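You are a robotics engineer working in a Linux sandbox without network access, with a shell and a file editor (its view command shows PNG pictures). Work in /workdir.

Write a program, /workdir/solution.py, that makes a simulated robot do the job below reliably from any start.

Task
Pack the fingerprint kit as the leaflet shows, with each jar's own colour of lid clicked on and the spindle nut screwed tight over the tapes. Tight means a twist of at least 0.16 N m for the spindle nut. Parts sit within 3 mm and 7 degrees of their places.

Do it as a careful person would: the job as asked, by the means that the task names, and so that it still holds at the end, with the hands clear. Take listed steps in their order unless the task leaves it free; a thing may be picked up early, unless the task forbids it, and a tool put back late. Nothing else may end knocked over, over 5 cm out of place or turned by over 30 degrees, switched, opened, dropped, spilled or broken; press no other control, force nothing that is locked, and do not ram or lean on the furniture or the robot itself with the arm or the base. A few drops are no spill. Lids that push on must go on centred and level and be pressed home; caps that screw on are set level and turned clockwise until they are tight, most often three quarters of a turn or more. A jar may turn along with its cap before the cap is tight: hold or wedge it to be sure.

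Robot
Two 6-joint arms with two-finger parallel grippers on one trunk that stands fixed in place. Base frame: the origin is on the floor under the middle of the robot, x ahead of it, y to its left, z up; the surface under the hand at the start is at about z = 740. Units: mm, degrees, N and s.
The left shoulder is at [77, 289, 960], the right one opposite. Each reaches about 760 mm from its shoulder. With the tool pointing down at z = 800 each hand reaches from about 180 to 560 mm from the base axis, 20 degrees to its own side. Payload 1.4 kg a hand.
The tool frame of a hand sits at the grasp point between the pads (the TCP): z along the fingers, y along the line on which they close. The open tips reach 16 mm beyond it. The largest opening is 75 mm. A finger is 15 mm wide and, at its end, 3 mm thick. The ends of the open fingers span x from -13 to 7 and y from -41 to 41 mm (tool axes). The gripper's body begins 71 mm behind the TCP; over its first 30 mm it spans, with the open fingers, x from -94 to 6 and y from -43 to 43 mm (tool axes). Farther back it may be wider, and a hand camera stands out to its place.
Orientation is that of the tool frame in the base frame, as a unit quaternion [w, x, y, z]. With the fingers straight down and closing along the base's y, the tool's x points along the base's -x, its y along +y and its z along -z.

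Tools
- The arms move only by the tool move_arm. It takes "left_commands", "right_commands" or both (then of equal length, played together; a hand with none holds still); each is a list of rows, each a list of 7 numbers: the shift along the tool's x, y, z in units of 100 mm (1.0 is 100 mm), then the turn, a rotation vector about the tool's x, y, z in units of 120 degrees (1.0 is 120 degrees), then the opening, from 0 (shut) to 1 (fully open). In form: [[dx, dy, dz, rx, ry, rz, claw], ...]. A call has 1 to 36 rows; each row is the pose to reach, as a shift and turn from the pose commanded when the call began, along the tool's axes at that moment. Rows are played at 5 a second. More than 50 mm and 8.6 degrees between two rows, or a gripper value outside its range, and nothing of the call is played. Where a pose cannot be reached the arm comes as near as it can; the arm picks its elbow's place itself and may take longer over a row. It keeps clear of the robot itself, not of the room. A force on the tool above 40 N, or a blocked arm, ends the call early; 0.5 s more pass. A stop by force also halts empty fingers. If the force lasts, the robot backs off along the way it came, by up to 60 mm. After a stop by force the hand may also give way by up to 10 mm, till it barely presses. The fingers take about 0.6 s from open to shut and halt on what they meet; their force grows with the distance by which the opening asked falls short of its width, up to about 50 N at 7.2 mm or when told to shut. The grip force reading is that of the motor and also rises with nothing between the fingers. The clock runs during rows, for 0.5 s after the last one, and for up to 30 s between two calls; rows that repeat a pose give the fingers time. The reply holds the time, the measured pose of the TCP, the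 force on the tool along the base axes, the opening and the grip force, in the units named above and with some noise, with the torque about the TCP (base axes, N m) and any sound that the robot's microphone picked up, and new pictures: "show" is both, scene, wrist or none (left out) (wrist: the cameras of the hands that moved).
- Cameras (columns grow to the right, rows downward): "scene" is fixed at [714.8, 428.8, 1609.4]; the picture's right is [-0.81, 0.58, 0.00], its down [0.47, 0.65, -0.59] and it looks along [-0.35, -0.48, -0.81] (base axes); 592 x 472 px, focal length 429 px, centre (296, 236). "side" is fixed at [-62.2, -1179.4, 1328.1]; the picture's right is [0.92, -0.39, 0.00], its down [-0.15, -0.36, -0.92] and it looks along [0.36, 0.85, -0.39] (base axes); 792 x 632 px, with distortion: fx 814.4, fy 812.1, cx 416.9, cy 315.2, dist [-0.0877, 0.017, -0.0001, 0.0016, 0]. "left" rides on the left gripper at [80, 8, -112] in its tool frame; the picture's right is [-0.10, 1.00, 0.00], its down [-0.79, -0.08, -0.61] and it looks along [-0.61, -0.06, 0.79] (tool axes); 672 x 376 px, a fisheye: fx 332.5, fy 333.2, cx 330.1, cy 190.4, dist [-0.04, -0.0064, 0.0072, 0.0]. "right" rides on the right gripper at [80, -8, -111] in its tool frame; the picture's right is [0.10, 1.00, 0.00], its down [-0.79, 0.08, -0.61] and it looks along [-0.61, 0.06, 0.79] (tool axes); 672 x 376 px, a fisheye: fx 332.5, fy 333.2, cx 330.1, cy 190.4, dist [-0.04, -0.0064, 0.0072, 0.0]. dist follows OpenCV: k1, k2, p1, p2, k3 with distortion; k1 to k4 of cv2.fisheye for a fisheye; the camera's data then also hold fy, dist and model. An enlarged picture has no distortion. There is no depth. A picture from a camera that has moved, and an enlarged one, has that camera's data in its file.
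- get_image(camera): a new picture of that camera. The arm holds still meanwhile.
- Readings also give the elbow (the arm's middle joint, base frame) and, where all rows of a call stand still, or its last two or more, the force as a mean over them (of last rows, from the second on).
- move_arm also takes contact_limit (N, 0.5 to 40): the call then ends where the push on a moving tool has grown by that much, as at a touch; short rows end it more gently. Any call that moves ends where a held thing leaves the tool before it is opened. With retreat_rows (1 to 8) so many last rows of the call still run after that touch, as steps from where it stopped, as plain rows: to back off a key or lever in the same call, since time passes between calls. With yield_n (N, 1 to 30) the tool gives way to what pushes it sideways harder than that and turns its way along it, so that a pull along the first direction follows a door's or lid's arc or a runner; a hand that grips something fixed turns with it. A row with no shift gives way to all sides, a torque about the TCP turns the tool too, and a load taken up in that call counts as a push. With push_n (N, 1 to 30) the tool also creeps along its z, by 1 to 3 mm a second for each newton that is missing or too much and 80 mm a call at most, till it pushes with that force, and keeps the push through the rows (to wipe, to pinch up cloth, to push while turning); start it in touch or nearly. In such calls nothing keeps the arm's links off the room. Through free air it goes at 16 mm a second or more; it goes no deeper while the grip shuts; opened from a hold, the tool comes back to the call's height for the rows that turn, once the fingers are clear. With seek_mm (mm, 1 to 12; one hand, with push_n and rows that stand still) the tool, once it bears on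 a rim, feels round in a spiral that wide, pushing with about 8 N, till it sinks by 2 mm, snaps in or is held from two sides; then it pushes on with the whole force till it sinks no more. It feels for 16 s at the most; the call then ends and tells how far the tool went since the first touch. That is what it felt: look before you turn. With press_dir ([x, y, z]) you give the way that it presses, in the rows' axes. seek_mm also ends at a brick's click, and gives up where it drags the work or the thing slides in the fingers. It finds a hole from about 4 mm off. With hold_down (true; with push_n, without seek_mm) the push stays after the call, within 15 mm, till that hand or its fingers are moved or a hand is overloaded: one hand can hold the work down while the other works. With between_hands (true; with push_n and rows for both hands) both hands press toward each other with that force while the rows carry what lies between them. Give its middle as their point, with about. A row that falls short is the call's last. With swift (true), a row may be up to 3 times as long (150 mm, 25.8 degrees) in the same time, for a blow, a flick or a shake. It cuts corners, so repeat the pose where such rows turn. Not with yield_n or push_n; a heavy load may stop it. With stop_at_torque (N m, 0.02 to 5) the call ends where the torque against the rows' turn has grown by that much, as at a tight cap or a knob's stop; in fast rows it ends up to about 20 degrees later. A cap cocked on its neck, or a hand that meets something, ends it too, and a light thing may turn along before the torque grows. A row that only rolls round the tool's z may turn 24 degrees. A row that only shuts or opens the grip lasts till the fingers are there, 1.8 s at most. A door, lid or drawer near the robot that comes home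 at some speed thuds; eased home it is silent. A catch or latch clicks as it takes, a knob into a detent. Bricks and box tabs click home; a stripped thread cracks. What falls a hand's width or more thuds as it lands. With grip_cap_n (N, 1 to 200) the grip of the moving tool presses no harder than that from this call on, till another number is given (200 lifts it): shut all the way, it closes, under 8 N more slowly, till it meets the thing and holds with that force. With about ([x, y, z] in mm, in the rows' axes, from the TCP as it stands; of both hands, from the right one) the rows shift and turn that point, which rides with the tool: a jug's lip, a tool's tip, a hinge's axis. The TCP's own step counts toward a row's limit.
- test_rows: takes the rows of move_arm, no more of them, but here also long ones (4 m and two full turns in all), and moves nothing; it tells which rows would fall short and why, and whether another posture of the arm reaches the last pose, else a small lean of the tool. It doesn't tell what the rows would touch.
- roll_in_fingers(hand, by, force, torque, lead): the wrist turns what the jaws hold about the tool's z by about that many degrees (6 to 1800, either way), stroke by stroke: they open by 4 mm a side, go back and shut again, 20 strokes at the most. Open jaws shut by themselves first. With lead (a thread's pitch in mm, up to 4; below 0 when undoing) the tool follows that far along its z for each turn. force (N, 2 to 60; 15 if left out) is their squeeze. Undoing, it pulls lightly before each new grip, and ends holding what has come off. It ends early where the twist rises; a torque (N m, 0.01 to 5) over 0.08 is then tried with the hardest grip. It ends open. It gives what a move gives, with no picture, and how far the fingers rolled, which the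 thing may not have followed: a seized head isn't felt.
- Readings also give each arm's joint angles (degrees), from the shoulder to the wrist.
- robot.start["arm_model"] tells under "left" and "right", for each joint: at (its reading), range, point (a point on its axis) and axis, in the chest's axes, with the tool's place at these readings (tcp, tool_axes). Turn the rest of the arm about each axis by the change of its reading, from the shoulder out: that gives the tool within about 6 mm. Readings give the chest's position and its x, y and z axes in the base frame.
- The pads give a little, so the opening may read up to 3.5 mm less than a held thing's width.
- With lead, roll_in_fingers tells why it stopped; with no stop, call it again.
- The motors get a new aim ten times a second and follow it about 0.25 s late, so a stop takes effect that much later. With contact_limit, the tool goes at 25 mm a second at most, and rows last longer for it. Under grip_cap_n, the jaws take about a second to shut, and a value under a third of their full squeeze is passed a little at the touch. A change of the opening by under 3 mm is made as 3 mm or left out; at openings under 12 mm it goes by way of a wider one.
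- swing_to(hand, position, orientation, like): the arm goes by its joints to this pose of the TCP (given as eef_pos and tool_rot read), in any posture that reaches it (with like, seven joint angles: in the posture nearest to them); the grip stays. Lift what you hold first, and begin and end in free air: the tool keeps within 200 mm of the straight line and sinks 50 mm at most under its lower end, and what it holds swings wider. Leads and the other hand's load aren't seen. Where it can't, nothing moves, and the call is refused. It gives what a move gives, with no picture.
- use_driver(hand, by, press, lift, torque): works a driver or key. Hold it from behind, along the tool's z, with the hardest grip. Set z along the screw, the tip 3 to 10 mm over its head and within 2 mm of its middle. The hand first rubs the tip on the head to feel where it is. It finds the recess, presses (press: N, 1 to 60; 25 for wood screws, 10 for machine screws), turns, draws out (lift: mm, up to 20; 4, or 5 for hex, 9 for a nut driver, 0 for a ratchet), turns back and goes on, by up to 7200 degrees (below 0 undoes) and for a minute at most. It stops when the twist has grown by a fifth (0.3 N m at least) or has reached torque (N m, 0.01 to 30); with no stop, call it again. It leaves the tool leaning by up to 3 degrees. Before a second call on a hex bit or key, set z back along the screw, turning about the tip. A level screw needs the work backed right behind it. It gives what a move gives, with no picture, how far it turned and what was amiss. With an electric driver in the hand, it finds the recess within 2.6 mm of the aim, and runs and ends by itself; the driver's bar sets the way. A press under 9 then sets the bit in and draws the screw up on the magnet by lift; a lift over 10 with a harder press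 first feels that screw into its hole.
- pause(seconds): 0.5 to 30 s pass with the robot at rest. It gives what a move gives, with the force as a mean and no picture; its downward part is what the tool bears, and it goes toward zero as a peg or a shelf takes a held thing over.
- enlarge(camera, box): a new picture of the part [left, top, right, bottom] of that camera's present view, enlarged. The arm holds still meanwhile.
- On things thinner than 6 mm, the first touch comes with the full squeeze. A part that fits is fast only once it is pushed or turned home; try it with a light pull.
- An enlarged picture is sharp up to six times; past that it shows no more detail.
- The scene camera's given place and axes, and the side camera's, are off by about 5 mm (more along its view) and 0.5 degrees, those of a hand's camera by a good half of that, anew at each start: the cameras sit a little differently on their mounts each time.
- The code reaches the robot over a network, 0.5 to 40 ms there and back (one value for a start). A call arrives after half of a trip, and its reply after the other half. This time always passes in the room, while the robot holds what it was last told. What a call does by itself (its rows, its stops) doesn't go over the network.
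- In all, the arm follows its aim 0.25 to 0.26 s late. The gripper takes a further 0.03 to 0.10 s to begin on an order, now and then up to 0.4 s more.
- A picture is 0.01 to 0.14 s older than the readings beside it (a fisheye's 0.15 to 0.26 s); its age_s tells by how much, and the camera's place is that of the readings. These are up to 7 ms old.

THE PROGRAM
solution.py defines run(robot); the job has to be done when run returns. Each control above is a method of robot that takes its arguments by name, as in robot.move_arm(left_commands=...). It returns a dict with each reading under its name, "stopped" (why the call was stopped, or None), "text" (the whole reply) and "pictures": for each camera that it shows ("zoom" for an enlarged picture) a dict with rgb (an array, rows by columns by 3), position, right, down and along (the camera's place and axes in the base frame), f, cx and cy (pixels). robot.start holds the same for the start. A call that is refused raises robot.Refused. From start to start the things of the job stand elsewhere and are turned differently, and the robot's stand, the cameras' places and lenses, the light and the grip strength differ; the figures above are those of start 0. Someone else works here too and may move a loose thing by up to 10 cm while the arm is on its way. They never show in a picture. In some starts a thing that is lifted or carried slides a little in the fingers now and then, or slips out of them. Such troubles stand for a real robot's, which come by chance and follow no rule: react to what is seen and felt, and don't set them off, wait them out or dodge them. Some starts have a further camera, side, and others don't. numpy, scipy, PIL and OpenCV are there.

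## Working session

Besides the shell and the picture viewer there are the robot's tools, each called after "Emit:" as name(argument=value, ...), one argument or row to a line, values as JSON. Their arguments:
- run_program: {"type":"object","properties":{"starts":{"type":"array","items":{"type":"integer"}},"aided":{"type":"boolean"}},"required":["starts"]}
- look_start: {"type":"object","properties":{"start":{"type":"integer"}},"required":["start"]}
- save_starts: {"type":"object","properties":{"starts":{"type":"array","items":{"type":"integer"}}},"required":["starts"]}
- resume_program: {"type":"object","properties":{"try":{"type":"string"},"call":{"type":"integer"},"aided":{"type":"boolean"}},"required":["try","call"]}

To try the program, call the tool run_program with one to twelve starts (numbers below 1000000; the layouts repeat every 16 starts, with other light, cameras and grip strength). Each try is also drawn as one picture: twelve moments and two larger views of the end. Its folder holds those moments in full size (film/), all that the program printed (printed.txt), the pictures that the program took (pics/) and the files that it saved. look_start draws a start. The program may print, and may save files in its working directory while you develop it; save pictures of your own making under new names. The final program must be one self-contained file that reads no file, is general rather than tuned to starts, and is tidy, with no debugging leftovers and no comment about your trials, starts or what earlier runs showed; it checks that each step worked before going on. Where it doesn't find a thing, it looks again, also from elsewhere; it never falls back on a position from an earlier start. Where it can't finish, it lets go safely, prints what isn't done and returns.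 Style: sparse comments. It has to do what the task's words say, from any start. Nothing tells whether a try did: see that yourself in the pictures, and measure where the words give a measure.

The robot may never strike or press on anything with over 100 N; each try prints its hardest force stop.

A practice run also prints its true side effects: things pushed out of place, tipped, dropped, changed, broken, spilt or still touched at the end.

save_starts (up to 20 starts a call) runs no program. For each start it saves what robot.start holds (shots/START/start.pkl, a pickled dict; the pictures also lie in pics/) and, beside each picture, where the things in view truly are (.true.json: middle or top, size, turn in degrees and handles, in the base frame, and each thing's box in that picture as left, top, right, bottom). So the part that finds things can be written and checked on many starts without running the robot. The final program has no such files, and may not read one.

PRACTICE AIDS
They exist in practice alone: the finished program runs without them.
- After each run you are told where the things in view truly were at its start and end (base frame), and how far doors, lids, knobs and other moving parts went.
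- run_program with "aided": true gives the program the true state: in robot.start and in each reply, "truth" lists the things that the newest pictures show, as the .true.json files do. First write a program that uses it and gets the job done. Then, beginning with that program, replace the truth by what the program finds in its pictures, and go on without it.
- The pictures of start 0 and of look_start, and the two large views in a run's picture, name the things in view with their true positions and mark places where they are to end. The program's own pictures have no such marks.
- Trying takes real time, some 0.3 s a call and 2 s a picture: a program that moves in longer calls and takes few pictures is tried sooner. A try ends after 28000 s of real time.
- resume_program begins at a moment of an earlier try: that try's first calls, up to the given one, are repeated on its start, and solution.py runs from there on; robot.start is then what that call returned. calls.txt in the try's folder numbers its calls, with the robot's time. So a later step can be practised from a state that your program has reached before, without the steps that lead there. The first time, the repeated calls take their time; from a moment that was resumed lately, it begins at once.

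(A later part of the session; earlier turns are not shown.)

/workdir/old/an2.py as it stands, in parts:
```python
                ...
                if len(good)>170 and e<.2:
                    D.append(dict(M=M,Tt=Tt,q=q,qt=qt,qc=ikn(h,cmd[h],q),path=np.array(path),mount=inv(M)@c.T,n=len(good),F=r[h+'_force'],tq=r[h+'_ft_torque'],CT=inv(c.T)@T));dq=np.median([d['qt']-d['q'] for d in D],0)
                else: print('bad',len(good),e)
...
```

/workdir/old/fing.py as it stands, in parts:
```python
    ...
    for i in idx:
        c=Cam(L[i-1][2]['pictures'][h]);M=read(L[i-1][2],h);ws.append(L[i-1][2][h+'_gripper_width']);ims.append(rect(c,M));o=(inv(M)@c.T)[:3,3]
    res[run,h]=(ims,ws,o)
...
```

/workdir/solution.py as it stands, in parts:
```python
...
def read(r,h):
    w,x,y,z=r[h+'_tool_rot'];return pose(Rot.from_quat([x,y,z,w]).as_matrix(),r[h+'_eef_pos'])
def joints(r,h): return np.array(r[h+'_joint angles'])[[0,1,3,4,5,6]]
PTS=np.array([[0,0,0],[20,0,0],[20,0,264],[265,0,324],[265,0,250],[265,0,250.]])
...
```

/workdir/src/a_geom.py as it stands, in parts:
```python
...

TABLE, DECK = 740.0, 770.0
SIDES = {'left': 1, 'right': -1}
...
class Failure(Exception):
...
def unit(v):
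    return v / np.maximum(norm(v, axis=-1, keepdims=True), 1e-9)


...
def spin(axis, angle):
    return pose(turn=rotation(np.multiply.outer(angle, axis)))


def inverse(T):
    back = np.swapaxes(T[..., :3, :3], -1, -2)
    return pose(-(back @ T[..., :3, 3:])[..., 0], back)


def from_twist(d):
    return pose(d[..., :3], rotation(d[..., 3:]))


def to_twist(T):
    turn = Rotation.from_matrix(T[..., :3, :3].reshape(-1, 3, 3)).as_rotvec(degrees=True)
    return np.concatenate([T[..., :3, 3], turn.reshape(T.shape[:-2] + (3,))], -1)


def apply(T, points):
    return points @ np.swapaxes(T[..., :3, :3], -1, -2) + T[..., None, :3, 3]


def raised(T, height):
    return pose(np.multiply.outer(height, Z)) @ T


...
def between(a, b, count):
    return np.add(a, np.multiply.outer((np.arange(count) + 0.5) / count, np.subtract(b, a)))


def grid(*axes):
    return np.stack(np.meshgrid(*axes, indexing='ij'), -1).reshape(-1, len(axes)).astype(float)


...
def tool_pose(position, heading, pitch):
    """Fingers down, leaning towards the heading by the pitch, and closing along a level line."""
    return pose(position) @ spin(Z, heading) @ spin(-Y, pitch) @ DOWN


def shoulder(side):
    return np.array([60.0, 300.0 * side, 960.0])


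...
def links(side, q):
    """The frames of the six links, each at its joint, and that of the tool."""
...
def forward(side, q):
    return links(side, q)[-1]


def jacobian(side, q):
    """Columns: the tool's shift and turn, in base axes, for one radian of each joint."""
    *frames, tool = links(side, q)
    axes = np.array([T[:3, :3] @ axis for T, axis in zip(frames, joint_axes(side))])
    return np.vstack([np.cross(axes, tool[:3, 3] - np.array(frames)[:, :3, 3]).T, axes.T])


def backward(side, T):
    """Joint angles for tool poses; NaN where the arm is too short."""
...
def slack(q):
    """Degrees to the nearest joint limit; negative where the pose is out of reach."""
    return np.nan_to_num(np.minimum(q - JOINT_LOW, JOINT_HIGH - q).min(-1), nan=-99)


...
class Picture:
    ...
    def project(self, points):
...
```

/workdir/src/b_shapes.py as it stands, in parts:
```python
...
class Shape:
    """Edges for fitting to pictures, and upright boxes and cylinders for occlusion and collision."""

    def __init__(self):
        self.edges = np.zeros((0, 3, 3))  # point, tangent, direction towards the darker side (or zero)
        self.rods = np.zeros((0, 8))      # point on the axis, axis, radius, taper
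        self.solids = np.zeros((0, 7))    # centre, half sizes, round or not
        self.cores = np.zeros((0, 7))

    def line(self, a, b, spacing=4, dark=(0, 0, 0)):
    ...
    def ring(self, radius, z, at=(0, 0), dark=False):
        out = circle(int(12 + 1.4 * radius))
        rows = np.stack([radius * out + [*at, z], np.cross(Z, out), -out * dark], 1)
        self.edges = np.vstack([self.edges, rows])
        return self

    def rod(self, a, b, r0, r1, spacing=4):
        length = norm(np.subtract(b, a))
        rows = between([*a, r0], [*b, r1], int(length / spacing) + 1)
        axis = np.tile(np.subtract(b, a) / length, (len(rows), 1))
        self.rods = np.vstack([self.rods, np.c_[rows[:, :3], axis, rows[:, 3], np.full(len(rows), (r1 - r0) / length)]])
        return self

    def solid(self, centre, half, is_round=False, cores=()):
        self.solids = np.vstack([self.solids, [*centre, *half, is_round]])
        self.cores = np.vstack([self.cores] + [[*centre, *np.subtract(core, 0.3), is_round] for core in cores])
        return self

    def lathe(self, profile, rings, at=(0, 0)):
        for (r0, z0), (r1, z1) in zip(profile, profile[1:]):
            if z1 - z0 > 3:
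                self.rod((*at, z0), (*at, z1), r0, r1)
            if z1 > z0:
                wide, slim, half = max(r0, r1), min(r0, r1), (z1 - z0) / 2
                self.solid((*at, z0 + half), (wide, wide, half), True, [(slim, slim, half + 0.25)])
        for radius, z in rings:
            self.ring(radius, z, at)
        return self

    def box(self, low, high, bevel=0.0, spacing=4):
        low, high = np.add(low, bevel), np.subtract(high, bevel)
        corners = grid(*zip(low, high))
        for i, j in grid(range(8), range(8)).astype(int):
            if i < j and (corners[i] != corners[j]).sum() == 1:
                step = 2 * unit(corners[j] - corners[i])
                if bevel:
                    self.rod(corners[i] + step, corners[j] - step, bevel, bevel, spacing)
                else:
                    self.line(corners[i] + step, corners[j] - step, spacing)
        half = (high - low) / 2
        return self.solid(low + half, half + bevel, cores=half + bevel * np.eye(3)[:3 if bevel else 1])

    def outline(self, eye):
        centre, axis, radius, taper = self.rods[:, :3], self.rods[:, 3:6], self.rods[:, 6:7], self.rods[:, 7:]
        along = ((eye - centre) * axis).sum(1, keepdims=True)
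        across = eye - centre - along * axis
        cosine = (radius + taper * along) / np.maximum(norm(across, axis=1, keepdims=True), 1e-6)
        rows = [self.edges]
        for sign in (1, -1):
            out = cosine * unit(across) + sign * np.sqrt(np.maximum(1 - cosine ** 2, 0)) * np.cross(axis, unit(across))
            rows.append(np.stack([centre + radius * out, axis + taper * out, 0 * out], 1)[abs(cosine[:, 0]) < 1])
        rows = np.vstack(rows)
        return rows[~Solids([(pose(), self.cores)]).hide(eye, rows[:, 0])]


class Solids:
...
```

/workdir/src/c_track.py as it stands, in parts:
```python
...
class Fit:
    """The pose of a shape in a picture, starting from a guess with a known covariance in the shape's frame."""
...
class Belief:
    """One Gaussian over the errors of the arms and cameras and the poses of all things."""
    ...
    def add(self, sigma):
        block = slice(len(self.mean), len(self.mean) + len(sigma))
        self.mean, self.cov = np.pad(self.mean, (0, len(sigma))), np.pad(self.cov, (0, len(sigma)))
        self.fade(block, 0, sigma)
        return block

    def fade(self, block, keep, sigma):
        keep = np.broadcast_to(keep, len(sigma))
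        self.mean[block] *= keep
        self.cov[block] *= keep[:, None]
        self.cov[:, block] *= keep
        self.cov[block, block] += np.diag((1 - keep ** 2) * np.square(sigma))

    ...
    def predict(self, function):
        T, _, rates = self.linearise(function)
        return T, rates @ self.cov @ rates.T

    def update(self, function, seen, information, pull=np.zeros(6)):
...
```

View /workdir/v/a.png

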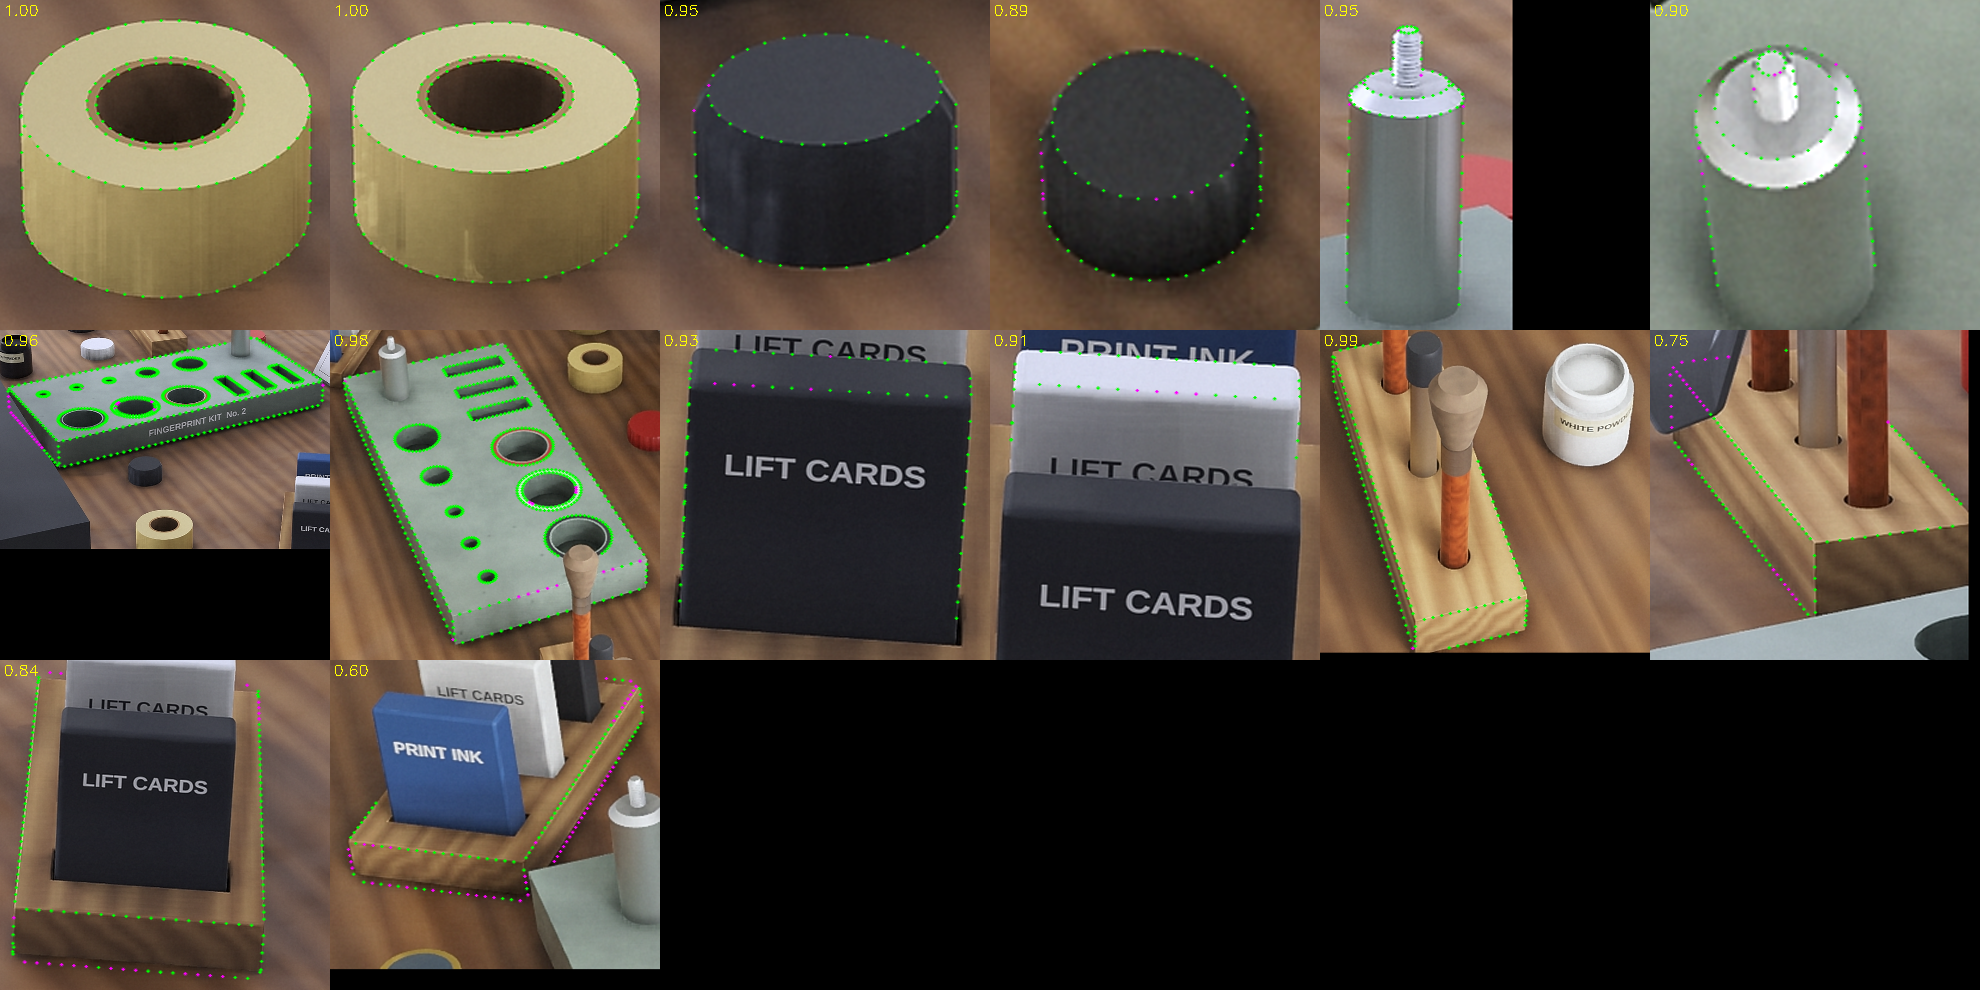

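```bash
cd /workdir && python3 - <<'E'
s=open('src/b_shapes.py').read()
s=s.replace("self.rods = np.zeros((0, 8))      # point on the axis, axis, radius, taper","self.rods = np.zeros((0, 11))     # point on the axis, axis, free side (or zero), radius, taper")
s=s.replace('''    def rod(self, a, b, r0, r1, spacing=4):
        length = norm(np.subtract(b, a))
        rows = between([*a, r0], [*b, r1], int(length / spacing) + 1)
        axis = np.tile(np.subtract(b, a) / length, (len(rows), 1))
        self.rods = np.vstack([self.rods, np.c_[rows[:, :3], axis, rows[:, 3], np.full(len(rows), (r1 - r0) / length)]])
        return self
''','''    def rod(self, a, b, r0, r1, free=(0, 0, 0)):
        length = norm(np.subtract(b, a))
        ends = [[*end, *np.subtract(b, a) / length, *free, radius, (r1 - r0) / length] for end, radius in ((a, r0), (b, r1))]
        self.rods = np.vstack([self.rods, between(*ends, int(length / 3) + 1)])
        return self
''')
s=s.replace('''    def solid(self, centre, half, is_round=False, cores=()):
        self.solids = np.vstack([self.solids, [*centre, *half, is_round]])
        self.cores = np.vstack([self.cores] + [[*centre, *np.subtract(core, 0.3), is_round] for core in cores])
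''','''    def solid(self, centre, half, is_round=False, core=None):
        self.solids = np.vstack([self.solids, [*centre, *half, is_round]])
        if core is not None:
            self.cores = np.vstack([self.cores, [*centre, *np.subtract(core, 0.3), is_round]])
''').replace("[(slim, slim, half + 0.25)])","(slim, slim, half + 0.25))").replace("cores=half + bevel * np.eye(3)[:3 if bevel else 1])","core=half + 0.7 * bevel)")
s=s.replace("self.rod(corners[i] + step, corners[j] - step, bevel, bevel, spacing)","free = unit(np.sign((corners[i] + corners[j] - low - high).round(3)))\n                    self.rod(corners[i] + step, corners[j] - step, bevel, bevel, free)")
s=s.replace("centre, axis, radius, taper = self.rods[:, :3], self.rods[:, 3:6], self.rods[:, 6:7], self.rods[:, 7:]","centre, axis, free, radius, taper = np.hsplit(self.rods, [3, 6, 9, 10])")
s=s.replace("            rows.append(np.stack([centre + radius * out, axis + taper * out, 0 * out], 1)[abs(cosine[:, 0]) < 1])","            exists = (abs(cosine[:, 0]) < 1) & (((out - 0.7 * free) * free).sum(1) >= 0)\n            rows.append(np.stack([centre + radius * out, axis + taper * out, 0 * out], 1)[exists])")
s+='''

def caddy_shape():
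    shape = Shape().box((-170, -80, TABLE - DECK), (170, 80, 0), spacing=7)
    shape.edges = shape.edges[shape.edges[:, 0, 2] > TABLE - DECK + 1]
    for x, radius in ((-140, 6.75), (-98, 6.75), (-56, 6.75), (-5, 12.75), (53, 19.75)):
        shape.ring(radius, 0, (x, 42), dark=True)
    shape.ring(27, 0, (-125, -40), dark=True).ring(27, 0, (-60, -40)).ring(27, 0, (5, -40))
    shape.ring(22.8, 0, (-60, -40), dark=True)
    for x, sign in grid((66, 104, 142), (1, -1)):
        shape.line((x + sign * 8.75, -67, 0), (x + sign * 8.75, -13, 0), dark=-sign * X)
        shape.line((x - 7, sign * 28.75 - 40, 0), (x + 7, sign * 28.75 - 40, 0), dark=-sign * Y)
    return shape.lathe([(12, 0), (12, 49), (9, 52), (3, 52), (3, 63), (2, 64)], [(12, 49), (9, 52), (2, 64)], (125, 42))


def finger_shape(opening):
    outer = [(6.5, 2.5, 13.3), (6.9, 3.6, 5.9), (6.7, 5.2, -3.2), (7.1, 6.8, -13), (7.7, 8.9, -19.5), (7.8, 12.5, -28.4),
             (8.2, 19.7, -46.4)]
    inner = [(-1.8, 0, 15.8), (-4.7, -0.2, 14.8), (-12.3, -0.2, 7), (-17.7, -0.1, 0.9), (-27, 0.4, -9.6), (-41.3, 1.4, -25.7)]
    slices = [(-8, 3, 11, 16), (-15, 4, 4, 11), (-24, 5.5, -6, 4), (-37, 9, -20, -6), (-55, 16, -38, -20), (-94, 23, -71, -38)]
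    shape = Shape().solid((-42, 0, -86), (52, 45, 15))
    for sign in (1, -1):
        for line, dark in [(outer, -Y)] + [(inner, Y)] * bool(opening > 30):
            points = np.add(line, opening / 2 * Y) * [1, sign, 1]
            for a, b in zip(points, points[1:]):
                shape.line(a, b, 2.5, sign * dark)
        for back, thick, low, high in slices:
            centre = ((back + 7.5) / 2, sign * (opening + thick) / 2, (low + high) / 2)
            shape.solid(centre, ((7.5 - back) / 2, thick / 2, (high - low) / 2))
    return shape


CADDY = caddy_shape()
JAR = Shape().lathe([(21, 0), (21, 36), (18, 36), (18, 45), (17, 46)], [(21, 1.5), (21, 36), (18, 45), (15.9, 46)])
LID = Shape().lathe([(22.4, 0), (22.4, 13), (21, 15)], [(22.4, 0), (21, 15)])
CARD = Shape().box((-8, -28, 0), (8, 28, 66), bevel=1.3)
TAPE = Shape().lathe([(27, 0), (27, 24)], [(27, 0), (27, 24), (14.7, 24), (12.9, 24)])
NUT = Shape().lathe([(18, 0), (18, 16), (16, 18)], [(18, 0), (16, 18)])
TORCH = Shape().lathe([(11.9, 0), (11.9, 62), (14.4, 68), (14.4, 86)], [(11.9, 1), (14.4, 86), (12, 86)])
LOUPE = Shape().lathe([(19, 0), (19, 26), (16, 29), (16, 44)], [(19, 1.4), (19, 26), (16, 44), (12.9, 44)])
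BRUSH = Shape().lathe([(6, 0), (6, 82), (6.5, 82), (6.5, 98), (7, 98), (9.5, 113), (12, 128), (12, 128.2), (8, 134)],
                      [(6, 1), (6.5, 82), (7, 98), (12, 128), (8, 134)])
WAND = Shape().lathe([(6, 0), (6, 82), (7.9, 82), (7.9, 101), (7, 102)], [(6, 1), (7.9, 82), (7, 102)])
BRUSH_RACK = Shape().box((-80, -25, 0), (80, 25, 26))
CARD_RACK = Shape().box((-75, -40, 0), (75, 40, 22))
'''
open('src/b_shapes.py','w').write(s)
s=open('src/a_geom.py').read().replace("740.0, 770.0","740.0, 772.0");open('src/a_geom.py','w').write(s)
import pickle
L=pickle.load(open('runs/009_start0/log.pkl','rb'))
for i in (1,3,4,5): print(L[i][0],list(L[i][2]),L[i][2]['text'][-200:] if i>3 else '')
E
cat > src/d_arm.py <<'E'
from c_track import *
#MAIN


# ---------------------------------------------------------------- the arms

FRICTION = np.array([0.08, 0.35, 0.3, 0.6, 0.45, 0.42])
WANDER = np.array([0.06, 0.08, 0.08, 0.12, 0.12, 0.12])
PARKED = np.array([-35, -35, 115, 70, 90, 0], float)
OPEN = 75.0


def ease(count):
    t = np.arange(1, count + 1) / count
    return t * t * (3 - 2 * t)


class Arm:
    """Moves one arm, and learns how its true pose differs from what its motors read."""

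    def __init__(self, robot, belief, name):
        self.robot, self.belief, self.name, self.side = robot, belief, name, SIDES[name]
        self.errors = belief.add(np.repeat([3.5, 0.12, 0.3, 1.0, 1.0], 6))
        self.wander = belief.add(WANDER)
        self.base = belief.add([4, 4, 4, 0.7, 0.7, 0.7])
        self.mount = belief.add([3, 3, 3, 0.3, 0.3, 0.3])
        self.lens = np.array([80, 8 * self.side, -112.0])
        self.leads = np.array([-FRICTION, FRICTION])
        self.play, self.q, self.opening, self.load = np.zeros(6), None, OPEN, None
        self.read(robot.start)
        self.command, self.synced = forward(self.side, self.q), False

    def read(self, reply, path=()):
        get = lambda key: np.array(reply[f'{self.name}_{key}'])
        q = get('joint angles')[[0, 1, 3, 4, 5, 6]]
        T, turn = forward(self.side, q), Rotation.from_quat(np.roll(get('tool_rot'), -1))
        miss = np.r_[get('eef_pos') - T[:3, 3], (turn * Rotation.from_matrix(T[:3, :3].T)).as_rotvec(degrees=True)]
        rates = jacobian(self.side, q) * np.repeat([np.pi / 180, 1], 3)[:, None]
        q = q + np.linalg.solve(rates.T @ rates + np.eye(6), rates.T @ miss)
        if self.q is not None:
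            steps = np.diff(np.vstack([self.q, *path, q]), axis=0)
            for step in steps:
                self.play = np.clip(self.play + step / 0.15, -1, 1)
            self.belief.fade(self.wander, np.exp(-abs(steps).sum(0) / 10 - abs(steps).sum() / 100), WANDER)
        self.q, self.width = q, float(get('gripper_width'))
        self.force, self.torque = get('force'), get('ft_torque')

    def offsets(self, x, q):
        *frames, tool = links(self.side, q)
        reach = np.hypot(*np.moveaxis(np.array(frames + [tool])[..., :2, 3] - shoulder(self.side)[:2], -1, 0))
        hand = (reach[4] + reach[6]) / 2
        weight = np.stack([0 * hand, 11 * reach[2] + 9 * reach[3] + 13 * hand - 33 * reach[1],
                           9 * (reach[3] - reach[2]) + 13 * (hand - reach[2]), 12 * (hand - reach[3]),
                           700 * np.cos(np.radians(q[..., 4])), 0 * hand], -1) / 1000
        angle = np.radians(q - [0, 30, 90, 50, 90, 0])
        features = np.stack(np.broadcast_arrays(1, self.play, weight, np.sin(angle), np.cos(angle) - 1), -2)
        return (features * x[..., self.errors].reshape(x.shape[:-1] + (5, 6))).sum(-2) + x[..., self.wander]

    def footing(self, x):
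        return pose(shoulder(self.side)) @ from_twist(x[..., self.base]) @ pose(-shoulder(self.side))

    def locate(self, x, q=None):
        q = self.q if q is None else q
        return self.footing(x) @ forward(self.side, q + self.offsets(x, q))

    def camera(self, x, picture):
        mount = pose(self.lens) @ from_twist(x[..., self.mount]) @ pose(-self.lens)
        return self.locate(x) @ mount @ inverse(forward(self.side, self.q)) @ picture.nominal

    @property
    def pose(self):
        return self.locate(self.belief.mean)

    def solve(self, T):
        """The readings at which the tool truly has these poses."""
        x = self.belief.mean
        q = true = backward(self.side, inverse(self.footing(x)) @ T)
        for _ in range(3):
            q = true - self.offsets(x, q)
        return q

    def send(self, path, opening=None, hold=0, **options):
        """Plays one row for each set of joint angles; returns the last reply."""
        self.opening = self.opening if opening is None else float(np.clip(opening, 0, OPEN))
        path = np.vstack([path] + [path[-1]] * hold)
        if not np.isfinite(path).all():
            raise Failure('a pose is out of reach')
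        for part in np.array_split(path, (len(path) + 35) // 36):
            poses = forward(self.side, part)
            rows = np.c_[to_twist(inverse(self.command) @ poses) / np.repeat([100, 120], 3), np.full(len(part), self.opening / OPEN)]
            reply = self.robot.move_arm(**{f'{self.name}_commands': rows.tolist()}, **options)
            if reply['stopped']:
                self.read(reply)
                line = np.vstack([between(a, b, 20) for a, b in zip([self.aim, *part], part)])
                poses = forward(self.side, line)
                self.command = poses[norm(poses[:, :3, 3] - reply[f'{self.name}_eef_pos'], axis=1).argmin()]
                self.synced = False
                break
            self.read(reply, part[:-hold - 3])
            self.command = poses[-1]
        return reply

    @property
    def aim(self):
        return backward(self.side, self.command)

    def sync(self):
        """Makes the commanded pose known again after a stop; only for use in free air."""
        if not self.synced:
            self.command = forward(self.side, self.q)
            quaternion = np.roll(Rotation.from_matrix(self.command[:3, :3]).as_quat(), 1)
            self.read(self.robot.swing_to(hand=self.name, position=self.command[:3, 3].tolist(), orientation=quaternion.tolist()))
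            self.synced = True

    def follow(self, path, speed=1.0, **options):
        """Runs through joint angles, easing in and out, and leading each joint by its friction at the end."""
        path = np.vstack([self.aim, path])
        path = np.vstack([np.linspace(a, b, 8, endpoint=False) for a, b in zip(path, path[1:])] + [path[-1]])
        poses = forward(self.side, path)
        steps = to_twist(inverse(poses[:-1]) @ poses[1:])
        cost = np.maximum(norm(steps[:, :3], axis=1) / 44, norm(steps[:, 3:], axis=1) / 7.6) / speed + 1e-6
        clock = np.r_[0, np.cumsum(cost)]
        count = int(clock[-1]) + 4
        pace = np.cumsum(np.minimum(1, 0.4 * np.minimum(np.arange(count) + 1, count - np.arange(count))))
        rows = np.array([np.interp(pace / pace[-1] * clock[-1], clock, joint) for joint in path.T]).T
        rows[-1] += self.lead(rows[-1] - rows[-3])
        return self.send(rows, **options)

    def lead(self, change):
        share = np.clip(change / 0.06, -1, 1)
        return self.leads.mean(0) + share * (self.leads[1] - self.leads[0]) / 2

    def creep(self, T, rows=3, **options):
        """A short, exact move, which also learns how far each joint trails its command."""
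        goal, start = self.solve(T), self.q
        change = goal - start
        reply = self.send(start + self.lead(change) + np.outer(np.arange(1, rows + 1) / rows, change), **{'hold': 1, **options})
        if not reply['stopped']:
            for j in np.flatnonzero(abs(change) > 0.06):
                self.leads[int(change[j] > 0), j] += 0.4 * np.clip(goal[j] - self.q[j], -0.4, 0.4)
        return reply
E
cat > src/e_world.py <<'E'
from d_arm import *
#MAIN


# ---------------------------------------------------------------- things and views

class Thing:
    def __init__(self, belief, name, shape):
        self.belief, self.name, self.shape = belief, name, shape
        self.block = belief.add(np.ones(6))
        self.base = self.parent = None

    def put(self, T, sigma, parent=None):
        self.base, self.parent = T if parent is None else inverse(parent.pose) @ T, parent
        self.belief.fade(self.block, 0, sigma)

    def locate(self, x):
        T = self.base @ from_twist(x[..., self.block])
        return T if self.parent is None else self.parent.locate(x) @ T

    @property
    def pose(self):
        return self.locate(self.belief.mean)


class FixedCamera:
    def __init__(self, belief, name, picture):
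        self.name, self.picture = name, picture
        self.block = belief.add([7, 7, 7, 0.5, 0.5, 0.5])

    def camera(self, x, picture):
        place = picture.nominal[:3, 3]
        return pose(place) @ from_twist(x[..., self.block]) @ pose(-place) @ picture.nominal
E
cat > mk.sh <<'E'
#!/bin/bash
# mk.sh files... : concatenates into solution.py
python3 - "$@" <<'P'
import sys
out=''
for f in sys.argv[1:]:
    s=open(f).read()
    if '#MAIN\n' in s: s=s.split('#MAIN\n',1)[1]
    out+=s
open('solution.py','w').write(out)
P
E
cat > exp.py <<'E'
from e_world import *
#MAIN
import pickle,time
np.set_printoptions(suppress=True,precision=2,linewidth=200)
def run(robot):
    B=Belief();arms={n:Arm(robot,B,n) for n in SIDES};t=robot.start['truth'][0];views=[]
    caddy=Thing(B,'caddy',CADDY);caddy.put(pose([*t['centre'][:2],DECK])@spin(Z,t['yaw']),[.5,.5,.01,.01,.01,.3])
    def fit(src,data,tag):
        t0=time.process_time();p=Picture(data);rel=lambda x:inverse(src.camera(x,p))@caddy.locate(x);G,S=B.predict(rel)
        C=inverse(src.camera(B.mean,p));oth=Solids([(C@src.pose,finger_shape(src.width).solids)] if isinstance(src,Arm) else [])
        f=Fit(p,CADDY,G,S,oth);ok=f.share>.5 and f.count>80
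        if ok: B.update(rel,f.pose,f.information,f.pull)
        s='%s %s share %.2f n %d surprise %.1f d %s'%(src.name,tag,f.share,f.count,f.surprise,to_twist(inverse(G)@f.pose))
        if isinstance(src,Arm) and tag=='cal':
            rel=lambda x:inverse(src.camera(x,p))@src.locate(x);G,S=B.predict(rel);f=Fit(p,finger_shape(src.width),G,S,Solids([]))
            if f.share>.6: B.update(rel,f.pose,f.information*.3,f.pull*.3)
            s+=' fing %.2f %s'%(f.share,B.mean[src.mount])
        print(s,'%.1fs'%(time.process_time()-t0),file=log)
        views.append(dict(src=src.name,tag=tag,data=data,T=src.camera(B.mean,p),width=getattr(src,'width',0),tool=getattr(src,'pose',None),q=getattr(src,'q',None)))
    def look(a,tag):
        r=robot.get_image(camera=a.name);fit(a,r['pictures'][a.name],tag)
    log=open('log.txt','w')
    for a in arms.values(): fit(a,robot.start['pictures'][a.name],'start');a.sync();a.follow([PARKED])
    for n in ('scene','side'):
        if n not in robot.start['pictures']: continue
        d=robot.get_image(camera=n)['pictures'][n];p=Picture(d);c=FixedCamera(B,n,p);fit(c,d,'full')
        for P,s in (([*t['centre'][:2],DECK],480),([420,280,760],640),([420,-280,760],640),([720,0,860],560)):
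            L=apply(inverse(p.nominal),np.array([P],float));u=p.project(L)[0];h=s/2*p.focal[0]/norm(L);lo=np.maximum(u-h,0);hi=np.minimum(u+h,p.size)
            if (hi-lo).min()>40: fit(c,robot.enlarge(camera=n,box=[int(v) for v in (*lo,*hi)])['pictures']['zoom'],'zoom')
    rng=np.random.default_rng(0)
    for a in arms.values():
        s=a.side
        for x,y,z,hd,pi in ((330,140,985,-20,-10),(300,300,985,0,-25),(330,450,985,10,-15),(430,400,980,-10,0),(430,220,980,20,0)):
            q=a.solve(tool_pose([x,y*s,z],hd*s,pi))
            if slack(q)<0: print('skip',x,y,q);continue
            a.follow([q],hold=3);look(a,'survey')
        n=0
        while n<7:
            P=apply(caddy.pose,rng.uniform(-1,1,(1,3))*[110,30,0])[0];d=P[:2]-shoulder(s)[:2];az=np.degrees(np.arctan2(d[1],d[0]))
            pi=rng.uniform(-20,25);hd=az+rng.uniform(-70,70);z=rng.uniform(925,950)
            T=tool_pose([P[0],P[1],z],hd,pi);T[:3,3]-=(z-DECK)*np.tan(np.radians(pi+25))*spin(Z,hd)[:3,0]*.7
            q=a.solve(T)
            if slack(q)<3 or T[1,3]*s<-140 or norm(T[:2,3]-shoulder(s)[:2])<280 or T[0,3]<260 or (T@[-95,0,-60,1])[0]>650: continue
            n+=1;mid=(q+a.q)/2;Tm=a.locate(B.mean,mid);qm=a.solve(raised(Tm,max(0,945-Tm[2,3])))
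            a.follow([qm if slack(qm)>0 else mid,q],hold=3,opening=(75,75,45)[n%3]);look(a,'cal')
        for k in range(2):
            T=a.pose;out=[]
            for dz in (10,5,2,0,-5):
                G=raised(T,dz-12);a.creep(G);out.append((a.pose-G)[:3,3])
            print(a.name,np.ravel(out),a.leads,file=log);a.follow([a.solve(raised(T,15))])
        a.follow([a.solve(raised(a.pose,20)) if slack(a.solve(raised(a.pose,20)))>0 else a.q,PARKED],opening=75)
    pickle.dump(dict(views=views,truth=robot.start['truth']),open('survey.pkl','wb'));log.close()
E
./mk.sh src/[a-e]_*.py exp.py && python3 -c "import solution"
```

```text
swing_to ['stopped', 'text', 'clock', 'left_eef_pos', 'left_tool_rot', 'left_force', 'left_ft_torque', 'left_gripper_width', 'left_gripper_force', 'left_joint angles', 'left_elbow', 'right_eef_pos', 'right_tool_rot', 'right_force', 'right_ft_torque', 'right_gripper_width', 'right_gripper_force', 'right_joint angles', 'right_elbow', 'chest position', 'chest axes', 'truth', 'pictures'] 
pause ['stopped', 'text', 'clock', 'left_eef_pos', 'left_tool_rot', 'left_force', 'left_mean force', 'left_ft_torque', 'left_gripper_width', 'left_gripper_force', 'left_joint angles', 'left_elbow', 'right_eef_pos', 'right_tool_rot', 'right_force', 'right_mean force', 'right_ft_torque', 'right_gripper_width', 'right_gripper_force', 'right_joint angles', 'right_elbow', 'chest position', 'chest axes', 'truth', 'pictures'] 
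get_image ['stopped', 'text', 'taken', 'truth', 'pictures'] taken
enlarge ['stopped', 'text', '4.82 times; it has an f, cx and cy of its own', 'truth', 'pictures'] 4.82 times; it has an f, cx and cy of its own
```

Emit:
run_program(
  starts=[0,5],
  aided=true,
)

```text
start 0: the program ran to its end; ended at 96 s after 72 calls; force stops 0; side effects: none; picture: runs/010_start0/film.png
truly, at the start (base frame, mm): kit caddy middle [383.0, -36.0, 788.0], turned 5.0 degrees; powder jar middle [244.0, 143.0, 763.0], turned -52.0 degrees; powder jar middle [378.0, 354.0, 763.0], turned -165.0 degrees; powder jar middle [554.0, 276.0, 763.0], turned 99.0 degrees; powder brush middle [454.0, 245.0, 813.0], turned -94.0 degrees; powder brush middle [447.0, 141.0, 813.0], turned -94.0 degrees; magnetic wand middle [451.0, 193.0, 797.0], turned -94.0 degrees; card pack middle [407.0, -379.0, 781.0], turned -120.0 degrees; card pack middle [383.0, -421.0, 781.0], turned -120.0 degrees; ink box middle [431.0, -337.0, 781.0], turned -120.0 degrees; ultraviolet torch middle [553.0, -347.0, 783.0], turned 137.0 degrees; brass loupe middle [547.0, -223.0, 762.0], turned -136.0 degrees; lifting tape roll middle [271.0, -316.0, 752.0], turned 0.0 degrees; lifting tape roll middle [232.0, -424.0, 752.0], turned -110.0 degrees; jar lid middle [370.0, 265.0, 747.0], turned 87.0 degrees; jar lid middle [360.0, 162.0, 747.0], turned -32.0 degrees
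truly, at the end (base frame, mm): kit caddy middle [383.0, -36.0, 788.0], turned 5.0 degrees; powder jar middle [244.0, 143.0, 763.0], turned -52.0 degrees; powder jar middle [378.0, 354.0, 763.0], turned -165.0 degrees; powder jar middle [554.0, 276.0, 763.0], turned 99.0 degrees; powder brush middle [454.0, 245.0, 813.0], turned -94.0 degrees; powder brush middle [447.0, 141.0, 813.0], turned -94.0 degrees; magnetic wand middle [451.0, 193.0, 797.0], turned -94.0 degrees; card pack middle [407.0, -379.0, 781.0], turned -120.0 degrees; card pack middle [383.0, -421.0, 781.0], turned -120.0 degrees; ink box middle [431.0, -337.0, 781.0], turned -120.0 degrees; ultraviolet torch middle [553.0, -347.0, 783.0], turned 137.0 degrees; brass loupe middle [547.0, -223.0, 762.0], turned -136.0 degrees; lifting tape roll middle [271.0, -316.0, 752.0], turned 0.0 degrees; lifting tape roll middle [232.0, -424.0, 752.0], turned -110.0 degrees; jar lid middle [370.0, 265.0, 747.0], turned 87.0 degrees; jar lid middle [360.0, 162.0, 747.0], turned -32.0 degrees
skip 330 140 [27.77 28.95 68.91 94.   88.53 10.27]
skip 300 300 [ -0.84  24.77  81.84 100.37  90.     1.76]
skip 330 450 [-25.77  31.7   66.56  98.23  93.84 -12.72]
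skip 430 400 [-13.43  36.44  55.71  89.8   90.03 -20.87]
skip 430 220 [ 8.11 34.33 59.12 88.5  90.03 30.76]
skip 330 140 [29.4  25.89 71.89 87.83 87.36  7.37]
skip 300 300 [ 0.64 22.   84.52 94.29 88.87 -1.26]
skip 330 450 [-24.37  28.85  69.31  92.1   92.68 -15.78]

start 5: the program crashed; ended at 88 s after 70 calls; force stops 0; side effects: none; picture: runs/010_start5/film.png
truly, at the start (base frame, mm): kit caddy middle [553.0, 1.0, 788.0], turned 90.0 degrees; powder jar middle [371.0, 307.0, 763.0], turned -6.0 degrees; powder jar middle [336.0, 464.0, 763.0], turned 40.0 degrees; powder jar middle [699.0, 342.0, 763.0], turned 39.0 degrees; powder brush middle [507.0, 330.0, 813.0], turned -121.0 degrees; powder brush middle [453.0, 242.0, 813.0], turned -121.0 degrees; magnetic wand middle [480.0, 286.0, 797.0], turned -121.0 degrees; card pack middle [523.0, -340.0, 781.0], turned -83.0 degrees; card pack middle [529.0, -387.0, 781.0], turned -83.0 degrees; ink box middle [517.0, -292.0, 781.0], turned -83.0 degrees; ultraviolet torch middle [598.0, -213.0, 783.0], turned 41.0 degrees; brass loupe middle [388.0, -370.0, 762.0], turned -27.0 degrees; lifting tape roll middle [351.0, -44.0, 752.0], turned -6.0 degrees; lifting tape roll middle [417.0, -258.0, 752.0], turned 94.0 degrees; jar lid middle [610.0, 356.0, 747.0], turned -153.0 degrees; jar lid middle [308.0, 236.0, 747.0], turned 135.0 degrees
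truly, at the end (base frame, mm): kit caddy middle [553.0, 1.0, 788.0], turned 90.0 degrees; powder jar middle [371.0, 307.0, 763.0], turned -6.0 degrees; powder jar middle [336.0, 464.0, 763.0], turned 40.0 degrees; powder jar middle [699.0, 342.0, 763.0], turned 39.0 degrees; powder brush middle [507.0, 330.0, 813.0], turned -121.0 degrees; powder brush middle [453.0, 242.0, 813.0], turned -121.0 degrees; magnetic wand middle [480.0, 286.0, 797.0], turned -121.0 degrees; card pack middle [523.0, -340.0, 781.0], turned -83.0 degrees; card pack middle [529.0, -387.0, 781.0], turned -83.0 degrees; ink box middle [517.0, -292.0, 781.0], turned -83.0 degrees; ultraviolet torch middle [598.0, -213.0, 783.0], turned 41.0 degrees; brass loupe middle [388.0, -370.0, 762.0], turned -27.0 degrees; lifting tape roll middle [351.0, -44.0, 752.0], turned -6.0 degrees; lifting tape roll middle [417.0, -258.0, 752.0], turned 94.0 degrees; jar lid middle [610.0, 356.0, 747.0], turned -153.0 degrees; jar lid middle [308.0, 236.0, 747.0], turned 135.0 degrees
skip 330 140 [28.66 28.63 70.05 91.2  88.5   8.53]
skip 300 300 [-0.   24.55 82.83 97.62 90.    0.  ]
skip 330 450 [-24.96  31.49  67.56  95.47  93.83 -14.47]
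skip 430 400 [-12.6   36.15  56.85  87.01  90.   -22.6 ]
skip 330 140 [28.35 28.77 69.57 90.8  88.07  7.76]
skip 300 300 [-0.3  24.73 82.33 97.21 89.59 -0.76]
skip 330 450 [-25.23  31.7   67.02  95.08  93.41 -15.19]
skip 430 400 [-12.88  36.36  56.29  86.63  89.57 -23.32]
  r = _umath_linalg.det(a, signature=signature)
Traceback (most recent call last):
  File "solution.py", line 724, in run
    print(a.name,np.ravel(out),a.leads,file=log);a.follow([a.solve(raised(T,15))])
                                                 ~~~~~~~~^^^^^^^^^^^^^^^^^^^^^^^^^
  File "solution.py", line 624, in follow
    steps = to_twist(inverse(poses[:-1]) @ poses[1:])
  File "solution.py", line 50, in to_twist
    turn = Rotation.from_matrix(T[..., :3, :3].reshape(-1, 3, 3)).as_rotvec(degrees=True)
           ~~~~~~~~~~~~~~~~~~~~^^^^^^^^^^^^^^^^^^^^^^^^^^^^^^^^^^
  File "scipy/spatial/transform/_rotation.pyx", line 1159, in scipy.spatial.transform._rotation.Rotation.from_matrix
numpy.linalg.LinAlgError: SVD did not converge
```

```bash
cd /workdir; cat runs/010_start0/log.txt; cat runs/010_start5/log.txt | cut -c1-200 | tail -22
```

```text
left start share 0.85 n 442 surprise 1.0 d [-1.01 13.3   0.47  1.23  1.53  2.8 ] 0.7s
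right start share 0.91 n 449 surprise 1.3 d [10.89 14.96 13.37  1.77 -3.87  1.95] 0.5s
scene full share 0.87 n 602 surprise 1.2 d [-5.77 -7.07  3.95 -0.44  0.12  0.24] 0.0s
scene zoom share 0.88 n 609 surprise 0.5 d [-0.13 -0.27 -0.41 -0.05  0.02 -0.03] 0.0s
scene zoom share 0.88 n 507 surprise 0.3 d [-0.02 -0.02 -0.05  0.    0.02 -0.01] 0.0s
scene zoom share 0.90 n 625 surprise 0.3 d [ 0.02  0.01  0.02 -0.   -0.01  0.  ] 0.0s
scene zoom share 0.89 n 578 surprise 0.2 d [-0.   -0.01 -0.01 -0.01 -0.    0.  ] 0.0s
side full share 0.84 n 574 surprise 1.0 d [-5.81  1.42  7.95  0.2   0.07  0.11] 0.0s
side zoom share 0.85 n 582 surprise 1.8 d [-0.5  -0.82  0.6   0.02  0.02  0.06] 0.0s
side zoom share 0.86 n 584 surprise 1.0 d [-0.05 -0.16  0.11  0.    0.    0.02] 0.0s
side zoom share 0.85 n 579 surprise 0.4 d [-0.02 -0.06  0.02  0.    0.    0.  ] 0.0s
side zoom share 0.83 n 377 surprise 0.7 d [ 0.06  0.14 -0.05  0.   -0.01 -0.01] 0.0s
left cal share 0.85 n 468 surprise 0.9 d [-1.24 -2.14  1.47 -0.36 -0.27 -0.06] fing 0.88 [-3.58 -1.01  4.62 -0.13 -0.16  0.09] 0.1s
left cal share 0.89 n 447 surprise 0.8 d [ 0.65 -0.66  1.4  -0.2  -0.01 -0.01] fing 0.89 [-3.69 -1.33  4.64 -0.24 -0.13  0.01] 0.0s
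left cal share 0.95 n 492 surprise 1.4 d [-0.69 -1.39  0.23 -0.    0.09 -0.05] fing 0.52 [-3.65 -1.37  4.64 -0.25 -0.15  0.  ] 0.0s
left cal share 0.89 n 595 surprise 1.5 d [-0.54 -1.46  1.18 -0.19 -0.13 -0.11] fing 0.30 [-3.57 -1.26  4.64 -0.22 -0.19  0.03] 0.0s
left cal share 0.87 n 554 surprise 1.4 d [-0.78 -0.29 -0.12  0.09 -0.04 -0.06] fing 0.18 [-3.41 -1.24  4.67 -0.21 -0.28  0.04] 0.0s
left cal share 0.86 n 556 surprise 1.7 d [-1.13 -0.4   0.3  -0.01  0.02 -0.15] fing 0.20 [-3.37 -1.17  4.66 -0.19 -0.3   0.05] 0.0s
left cal share 0.93 n 603 surprise 1.2 d [-0.82 -0.58  0.01  0.01 -0.02 -0.11] fing 0.45 [-3.33 -1.2   4.66 -0.2  -0.32  0.05] 0.0s
left [-0.03 -0.12 -0.4  -0.1   0.18 -0.24 -0.4  -0.17 -1.48 -0.56 -0.25 -0.11  0.25 -0.45 -1.11] [[-0.09 -0.35 -0.3  -0.5  -0.45 -0.42]
 [ 0.08  0.26  0.22  0.6   0.45  0.42]]
left [-0.39  0.3  -0.29 -0.31  0.31  0.02 -0.15  0.24  0.82  0.47  0.01 -0.39 -0.59  0.15 -1.87] [[-0.09 -0.35 -0.3  -0.5  -0.45 -0.42]
 [ 0.08  0.26  0.12  0.6   0.45  0.42]]
right survey share 0.91 n 601 surprise 2.2 d [-4.95 -7.36 -7.71 -0.59  0.3   0.04] 0.0s
right survey share 0.77 n 260 surprise 1.9 d [ 3.12 -3.57 -0.54 -0.23 -0.29 -0.15] 0.0s
right cal share 0.81 n 328 surprise 3.2 d [-1.55  8.01 -0.21  0.47 -0.24 -0.01] fing 0.79 [ 2.44 -0.76  1.19  0.11  0.03  0.03] 0.1s
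right cal share 0.86 n 436 surprise 2.1 d [ 0.42  1.98  1.53  0.28 -0.26 -0.2 ] fing 0.60 [ 2.44 -0.8   1.25  0.1   0.02  0.01] 0.0s
right cal share 0.88 n 596 surprise 2.0 d [ 1.7   1.24  1.1   0.25 -0.05 -0.67] fing 0.94 [ 2.68 -0.44  1.47  0.23  0.06  0.04] 0.0s
right cal share 0.86 n 488 surprise 1.6 d [ 0.89  0.81  0.79  0.03 -0.01 -0.23] fing 0.80 [ 2.66 -0.41  1.41  0.24  0.05  0.08] 0.0s
right cal share 0.80 n 319 surprise 1.2 d [ 0.64 -1.59  0.13 -0.17 -0.06 -0.19] fing 0.47 [ 2.71 -0.41  1.43  0.24  0.02  0.08] 0.0s
right cal share 0.87 n 594 surprise 1.0 d [ 0.77  0.12 -0.13  0.01 -0.22  0.17] fing 0.48 [ 2.78 -0.45  1.47  0.23 -0.02  0.07] 0.0s
right cal share 0.88 n 556 surprise 1.1 d [ 0.01  0.96  0.2   0.07 -0.02 -0.06] fing 0.81 [ 2.83 -0.45  1.44  0.25 -0.01  0.06] 0.0s
right [-0.24 -0.31 -0.26 -0.5  -0.59 -1.69 -0.13 -0.58 -0.42  0.05 -0.37 -0.48  0.18  0.3  -0.08] [[-0.08 -0.35 -0.3  -0.34 -0.45 -0.42]
 [ 0.07  0.38 -0.05  0.6   0.41  0.42]]
right [ 0.48 -0.26  1.32  0.36  0.05  0.65 -0.54 -0.6  -1.59  0.04 -0.56 -0.41  0.25 -0.06  0.06] [[-0.08 -0.35 -0.3  -0.53 -0.45 -0.42]
 [ 0.05  0.38  0.15  0.6   0.41  0.42]]
left cal share 0.90 n 600 surprise 1.2 d [ 0.69  0.23  1.49 -0.05  0.14 -0.03] fing 0.88 [-2.39  0.37  0.88 -0.31 -0.17 -0.03] 0.0s
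left cal share 0.88 n 522 surprise 1.7 d [-0.61  1.22  1.3   0.15  0.11 -0.27] fing 0.77 [-2.57  0.18  1.09 -0.38 -0.15 -0.07] 0.0s
left cal share 0.84 n 528 surprise 1.7 d [-0.17  1.46  0.11  0.31  0.26  0.16] fing 0.35 [-2.74  0.21  1.   -0.37 -0.04 -0.06] 0.0s
left cal share 1.00 n 497 surprise 1.0 d [0.55 0.3  0.53 0.   0.01 0.13] fing 0.38 [-2.73  0.23  1.02 -0.36 -0.05 -0.06] 0.0s
left cal share 0.91 n 573 surprise 1.2 d [-0.38  0.52  0.47  0.05  0.08 -0.08] fing 0.58 [-2.75  0.19  1.01 -0.37 -0.04 -0.07] 0.0s
left cal share 0.76 n 466 surprise 1.6 d [ 0.16  0.37  0.78 -0.09  0.1  -0.02] fing 0.76 [-2.85  0.27  1.2  -0.35 -0.04 -0.04] 0.0s
left [-0.18  0.   -0.05 -0.4  -0.09 -0.99 -0.58 -0.08 -0.39  0.15 -0.3  -0.39 -0.4   0.17 -0.58] [[-0.08 -0.35 -0.3  -0.64 -0.45 -0.42]
 [ 0.08  0.32  0.24  0.6   0.45  0.42]]
left [ 0.12 -0.05 -0.81  0.75  0.11  0.87 -0.04 -0.09 -0.14  0.28 -0.22  0.49  0.07  0.1  -0.73] [[-0.08 -0.35 -0.3  -0.37 -0.45 -0.42]
 [ 0.08  0.28  0.06  0.6   0.45  0.42]]
right survey share 0.88 n 569 surprise 0.8 d [ 1.37  2.05  1.12  0.1  -0.03  0.21] 0.0s
right cal share 0.87 n 506 surprise 1.3 d [ 3.13 -0.02  2.48 -0.22 -0.06  0.26] fing 0.86 [ 3.14  0.9   1.49  0.05 -0.13 -0.01] 0.1s
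right cal share 0.88 n 551 surprise 0.9 d [ 0.31 -0.42 -0.74 -0.06 -0.05 -0.11] fing 0.93 [ 3.23  2.08  1.26  0.21 -0.18  0.37] 0.1s
right cal share 0.87 n 514 surprise 1.3 d [ 0.28 -0.13 -0.15  0.09 -0.24 -0.15] fing 0.95 [ 3.07  2.19  1.3   0.25 -0.15  0.4 ] 0.0s
right cal share 0.96 n 546 surprise 1.0 d [ 0.67  0.67  0.4   0.08 -0.17 -0.07] fing 0.88 [ 2.95  2.05  1.37  0.21 -0.13  0.36] 0.0s
right cal share 0.88 n 580 surprise 1.0 d [ 0.37  0.67 -0.01  0.04  0.06  0.12] fing 0.46 [ 2.92  2.03  1.35  0.2  -0.11  0.36] 0.0s
right cal share 0.89 n 606 surprise 0.6 d [-0.16  0.32 -0.43  0.08  0.05  0.02] fing 0.39 [ 2.89  1.98  1.33  0.19 -0.09  0.34] 0.0s
right cal share 0.82 n 379 surprise 1.4 d [ 2.1  -0.23  0.54 -0.08 -0.23  0.09] fing 0.62 [ 2.96  1.88  1.36  0.16 -0.14  0.3 ] 0.0s
right [ 0.37  0.13  1.7  -0.39 -0.37 -2.13 -0.67  0.51 -1.51  1.7   1.96  4.42 -0.72  0.24 -1.47] [[-0.1  -0.42 -0.3  -0.54 -0.45 -0.42]
 [ 0.08  0.35  0.28  0.6   0.45  0.39]]
right [-0.76 -0.4   0.74 -0.79 -0.63 -1.16 -0.79 -0.59 -0.72 -0.14 -0.03 -0.26 -0.01  0.16 -0.24] [[-0.1  -0.53 -0.3  -0.69 -0.45 -0.42]
 [ 0.08  0.35  0.39  0.6   0.45  0.39]]
```

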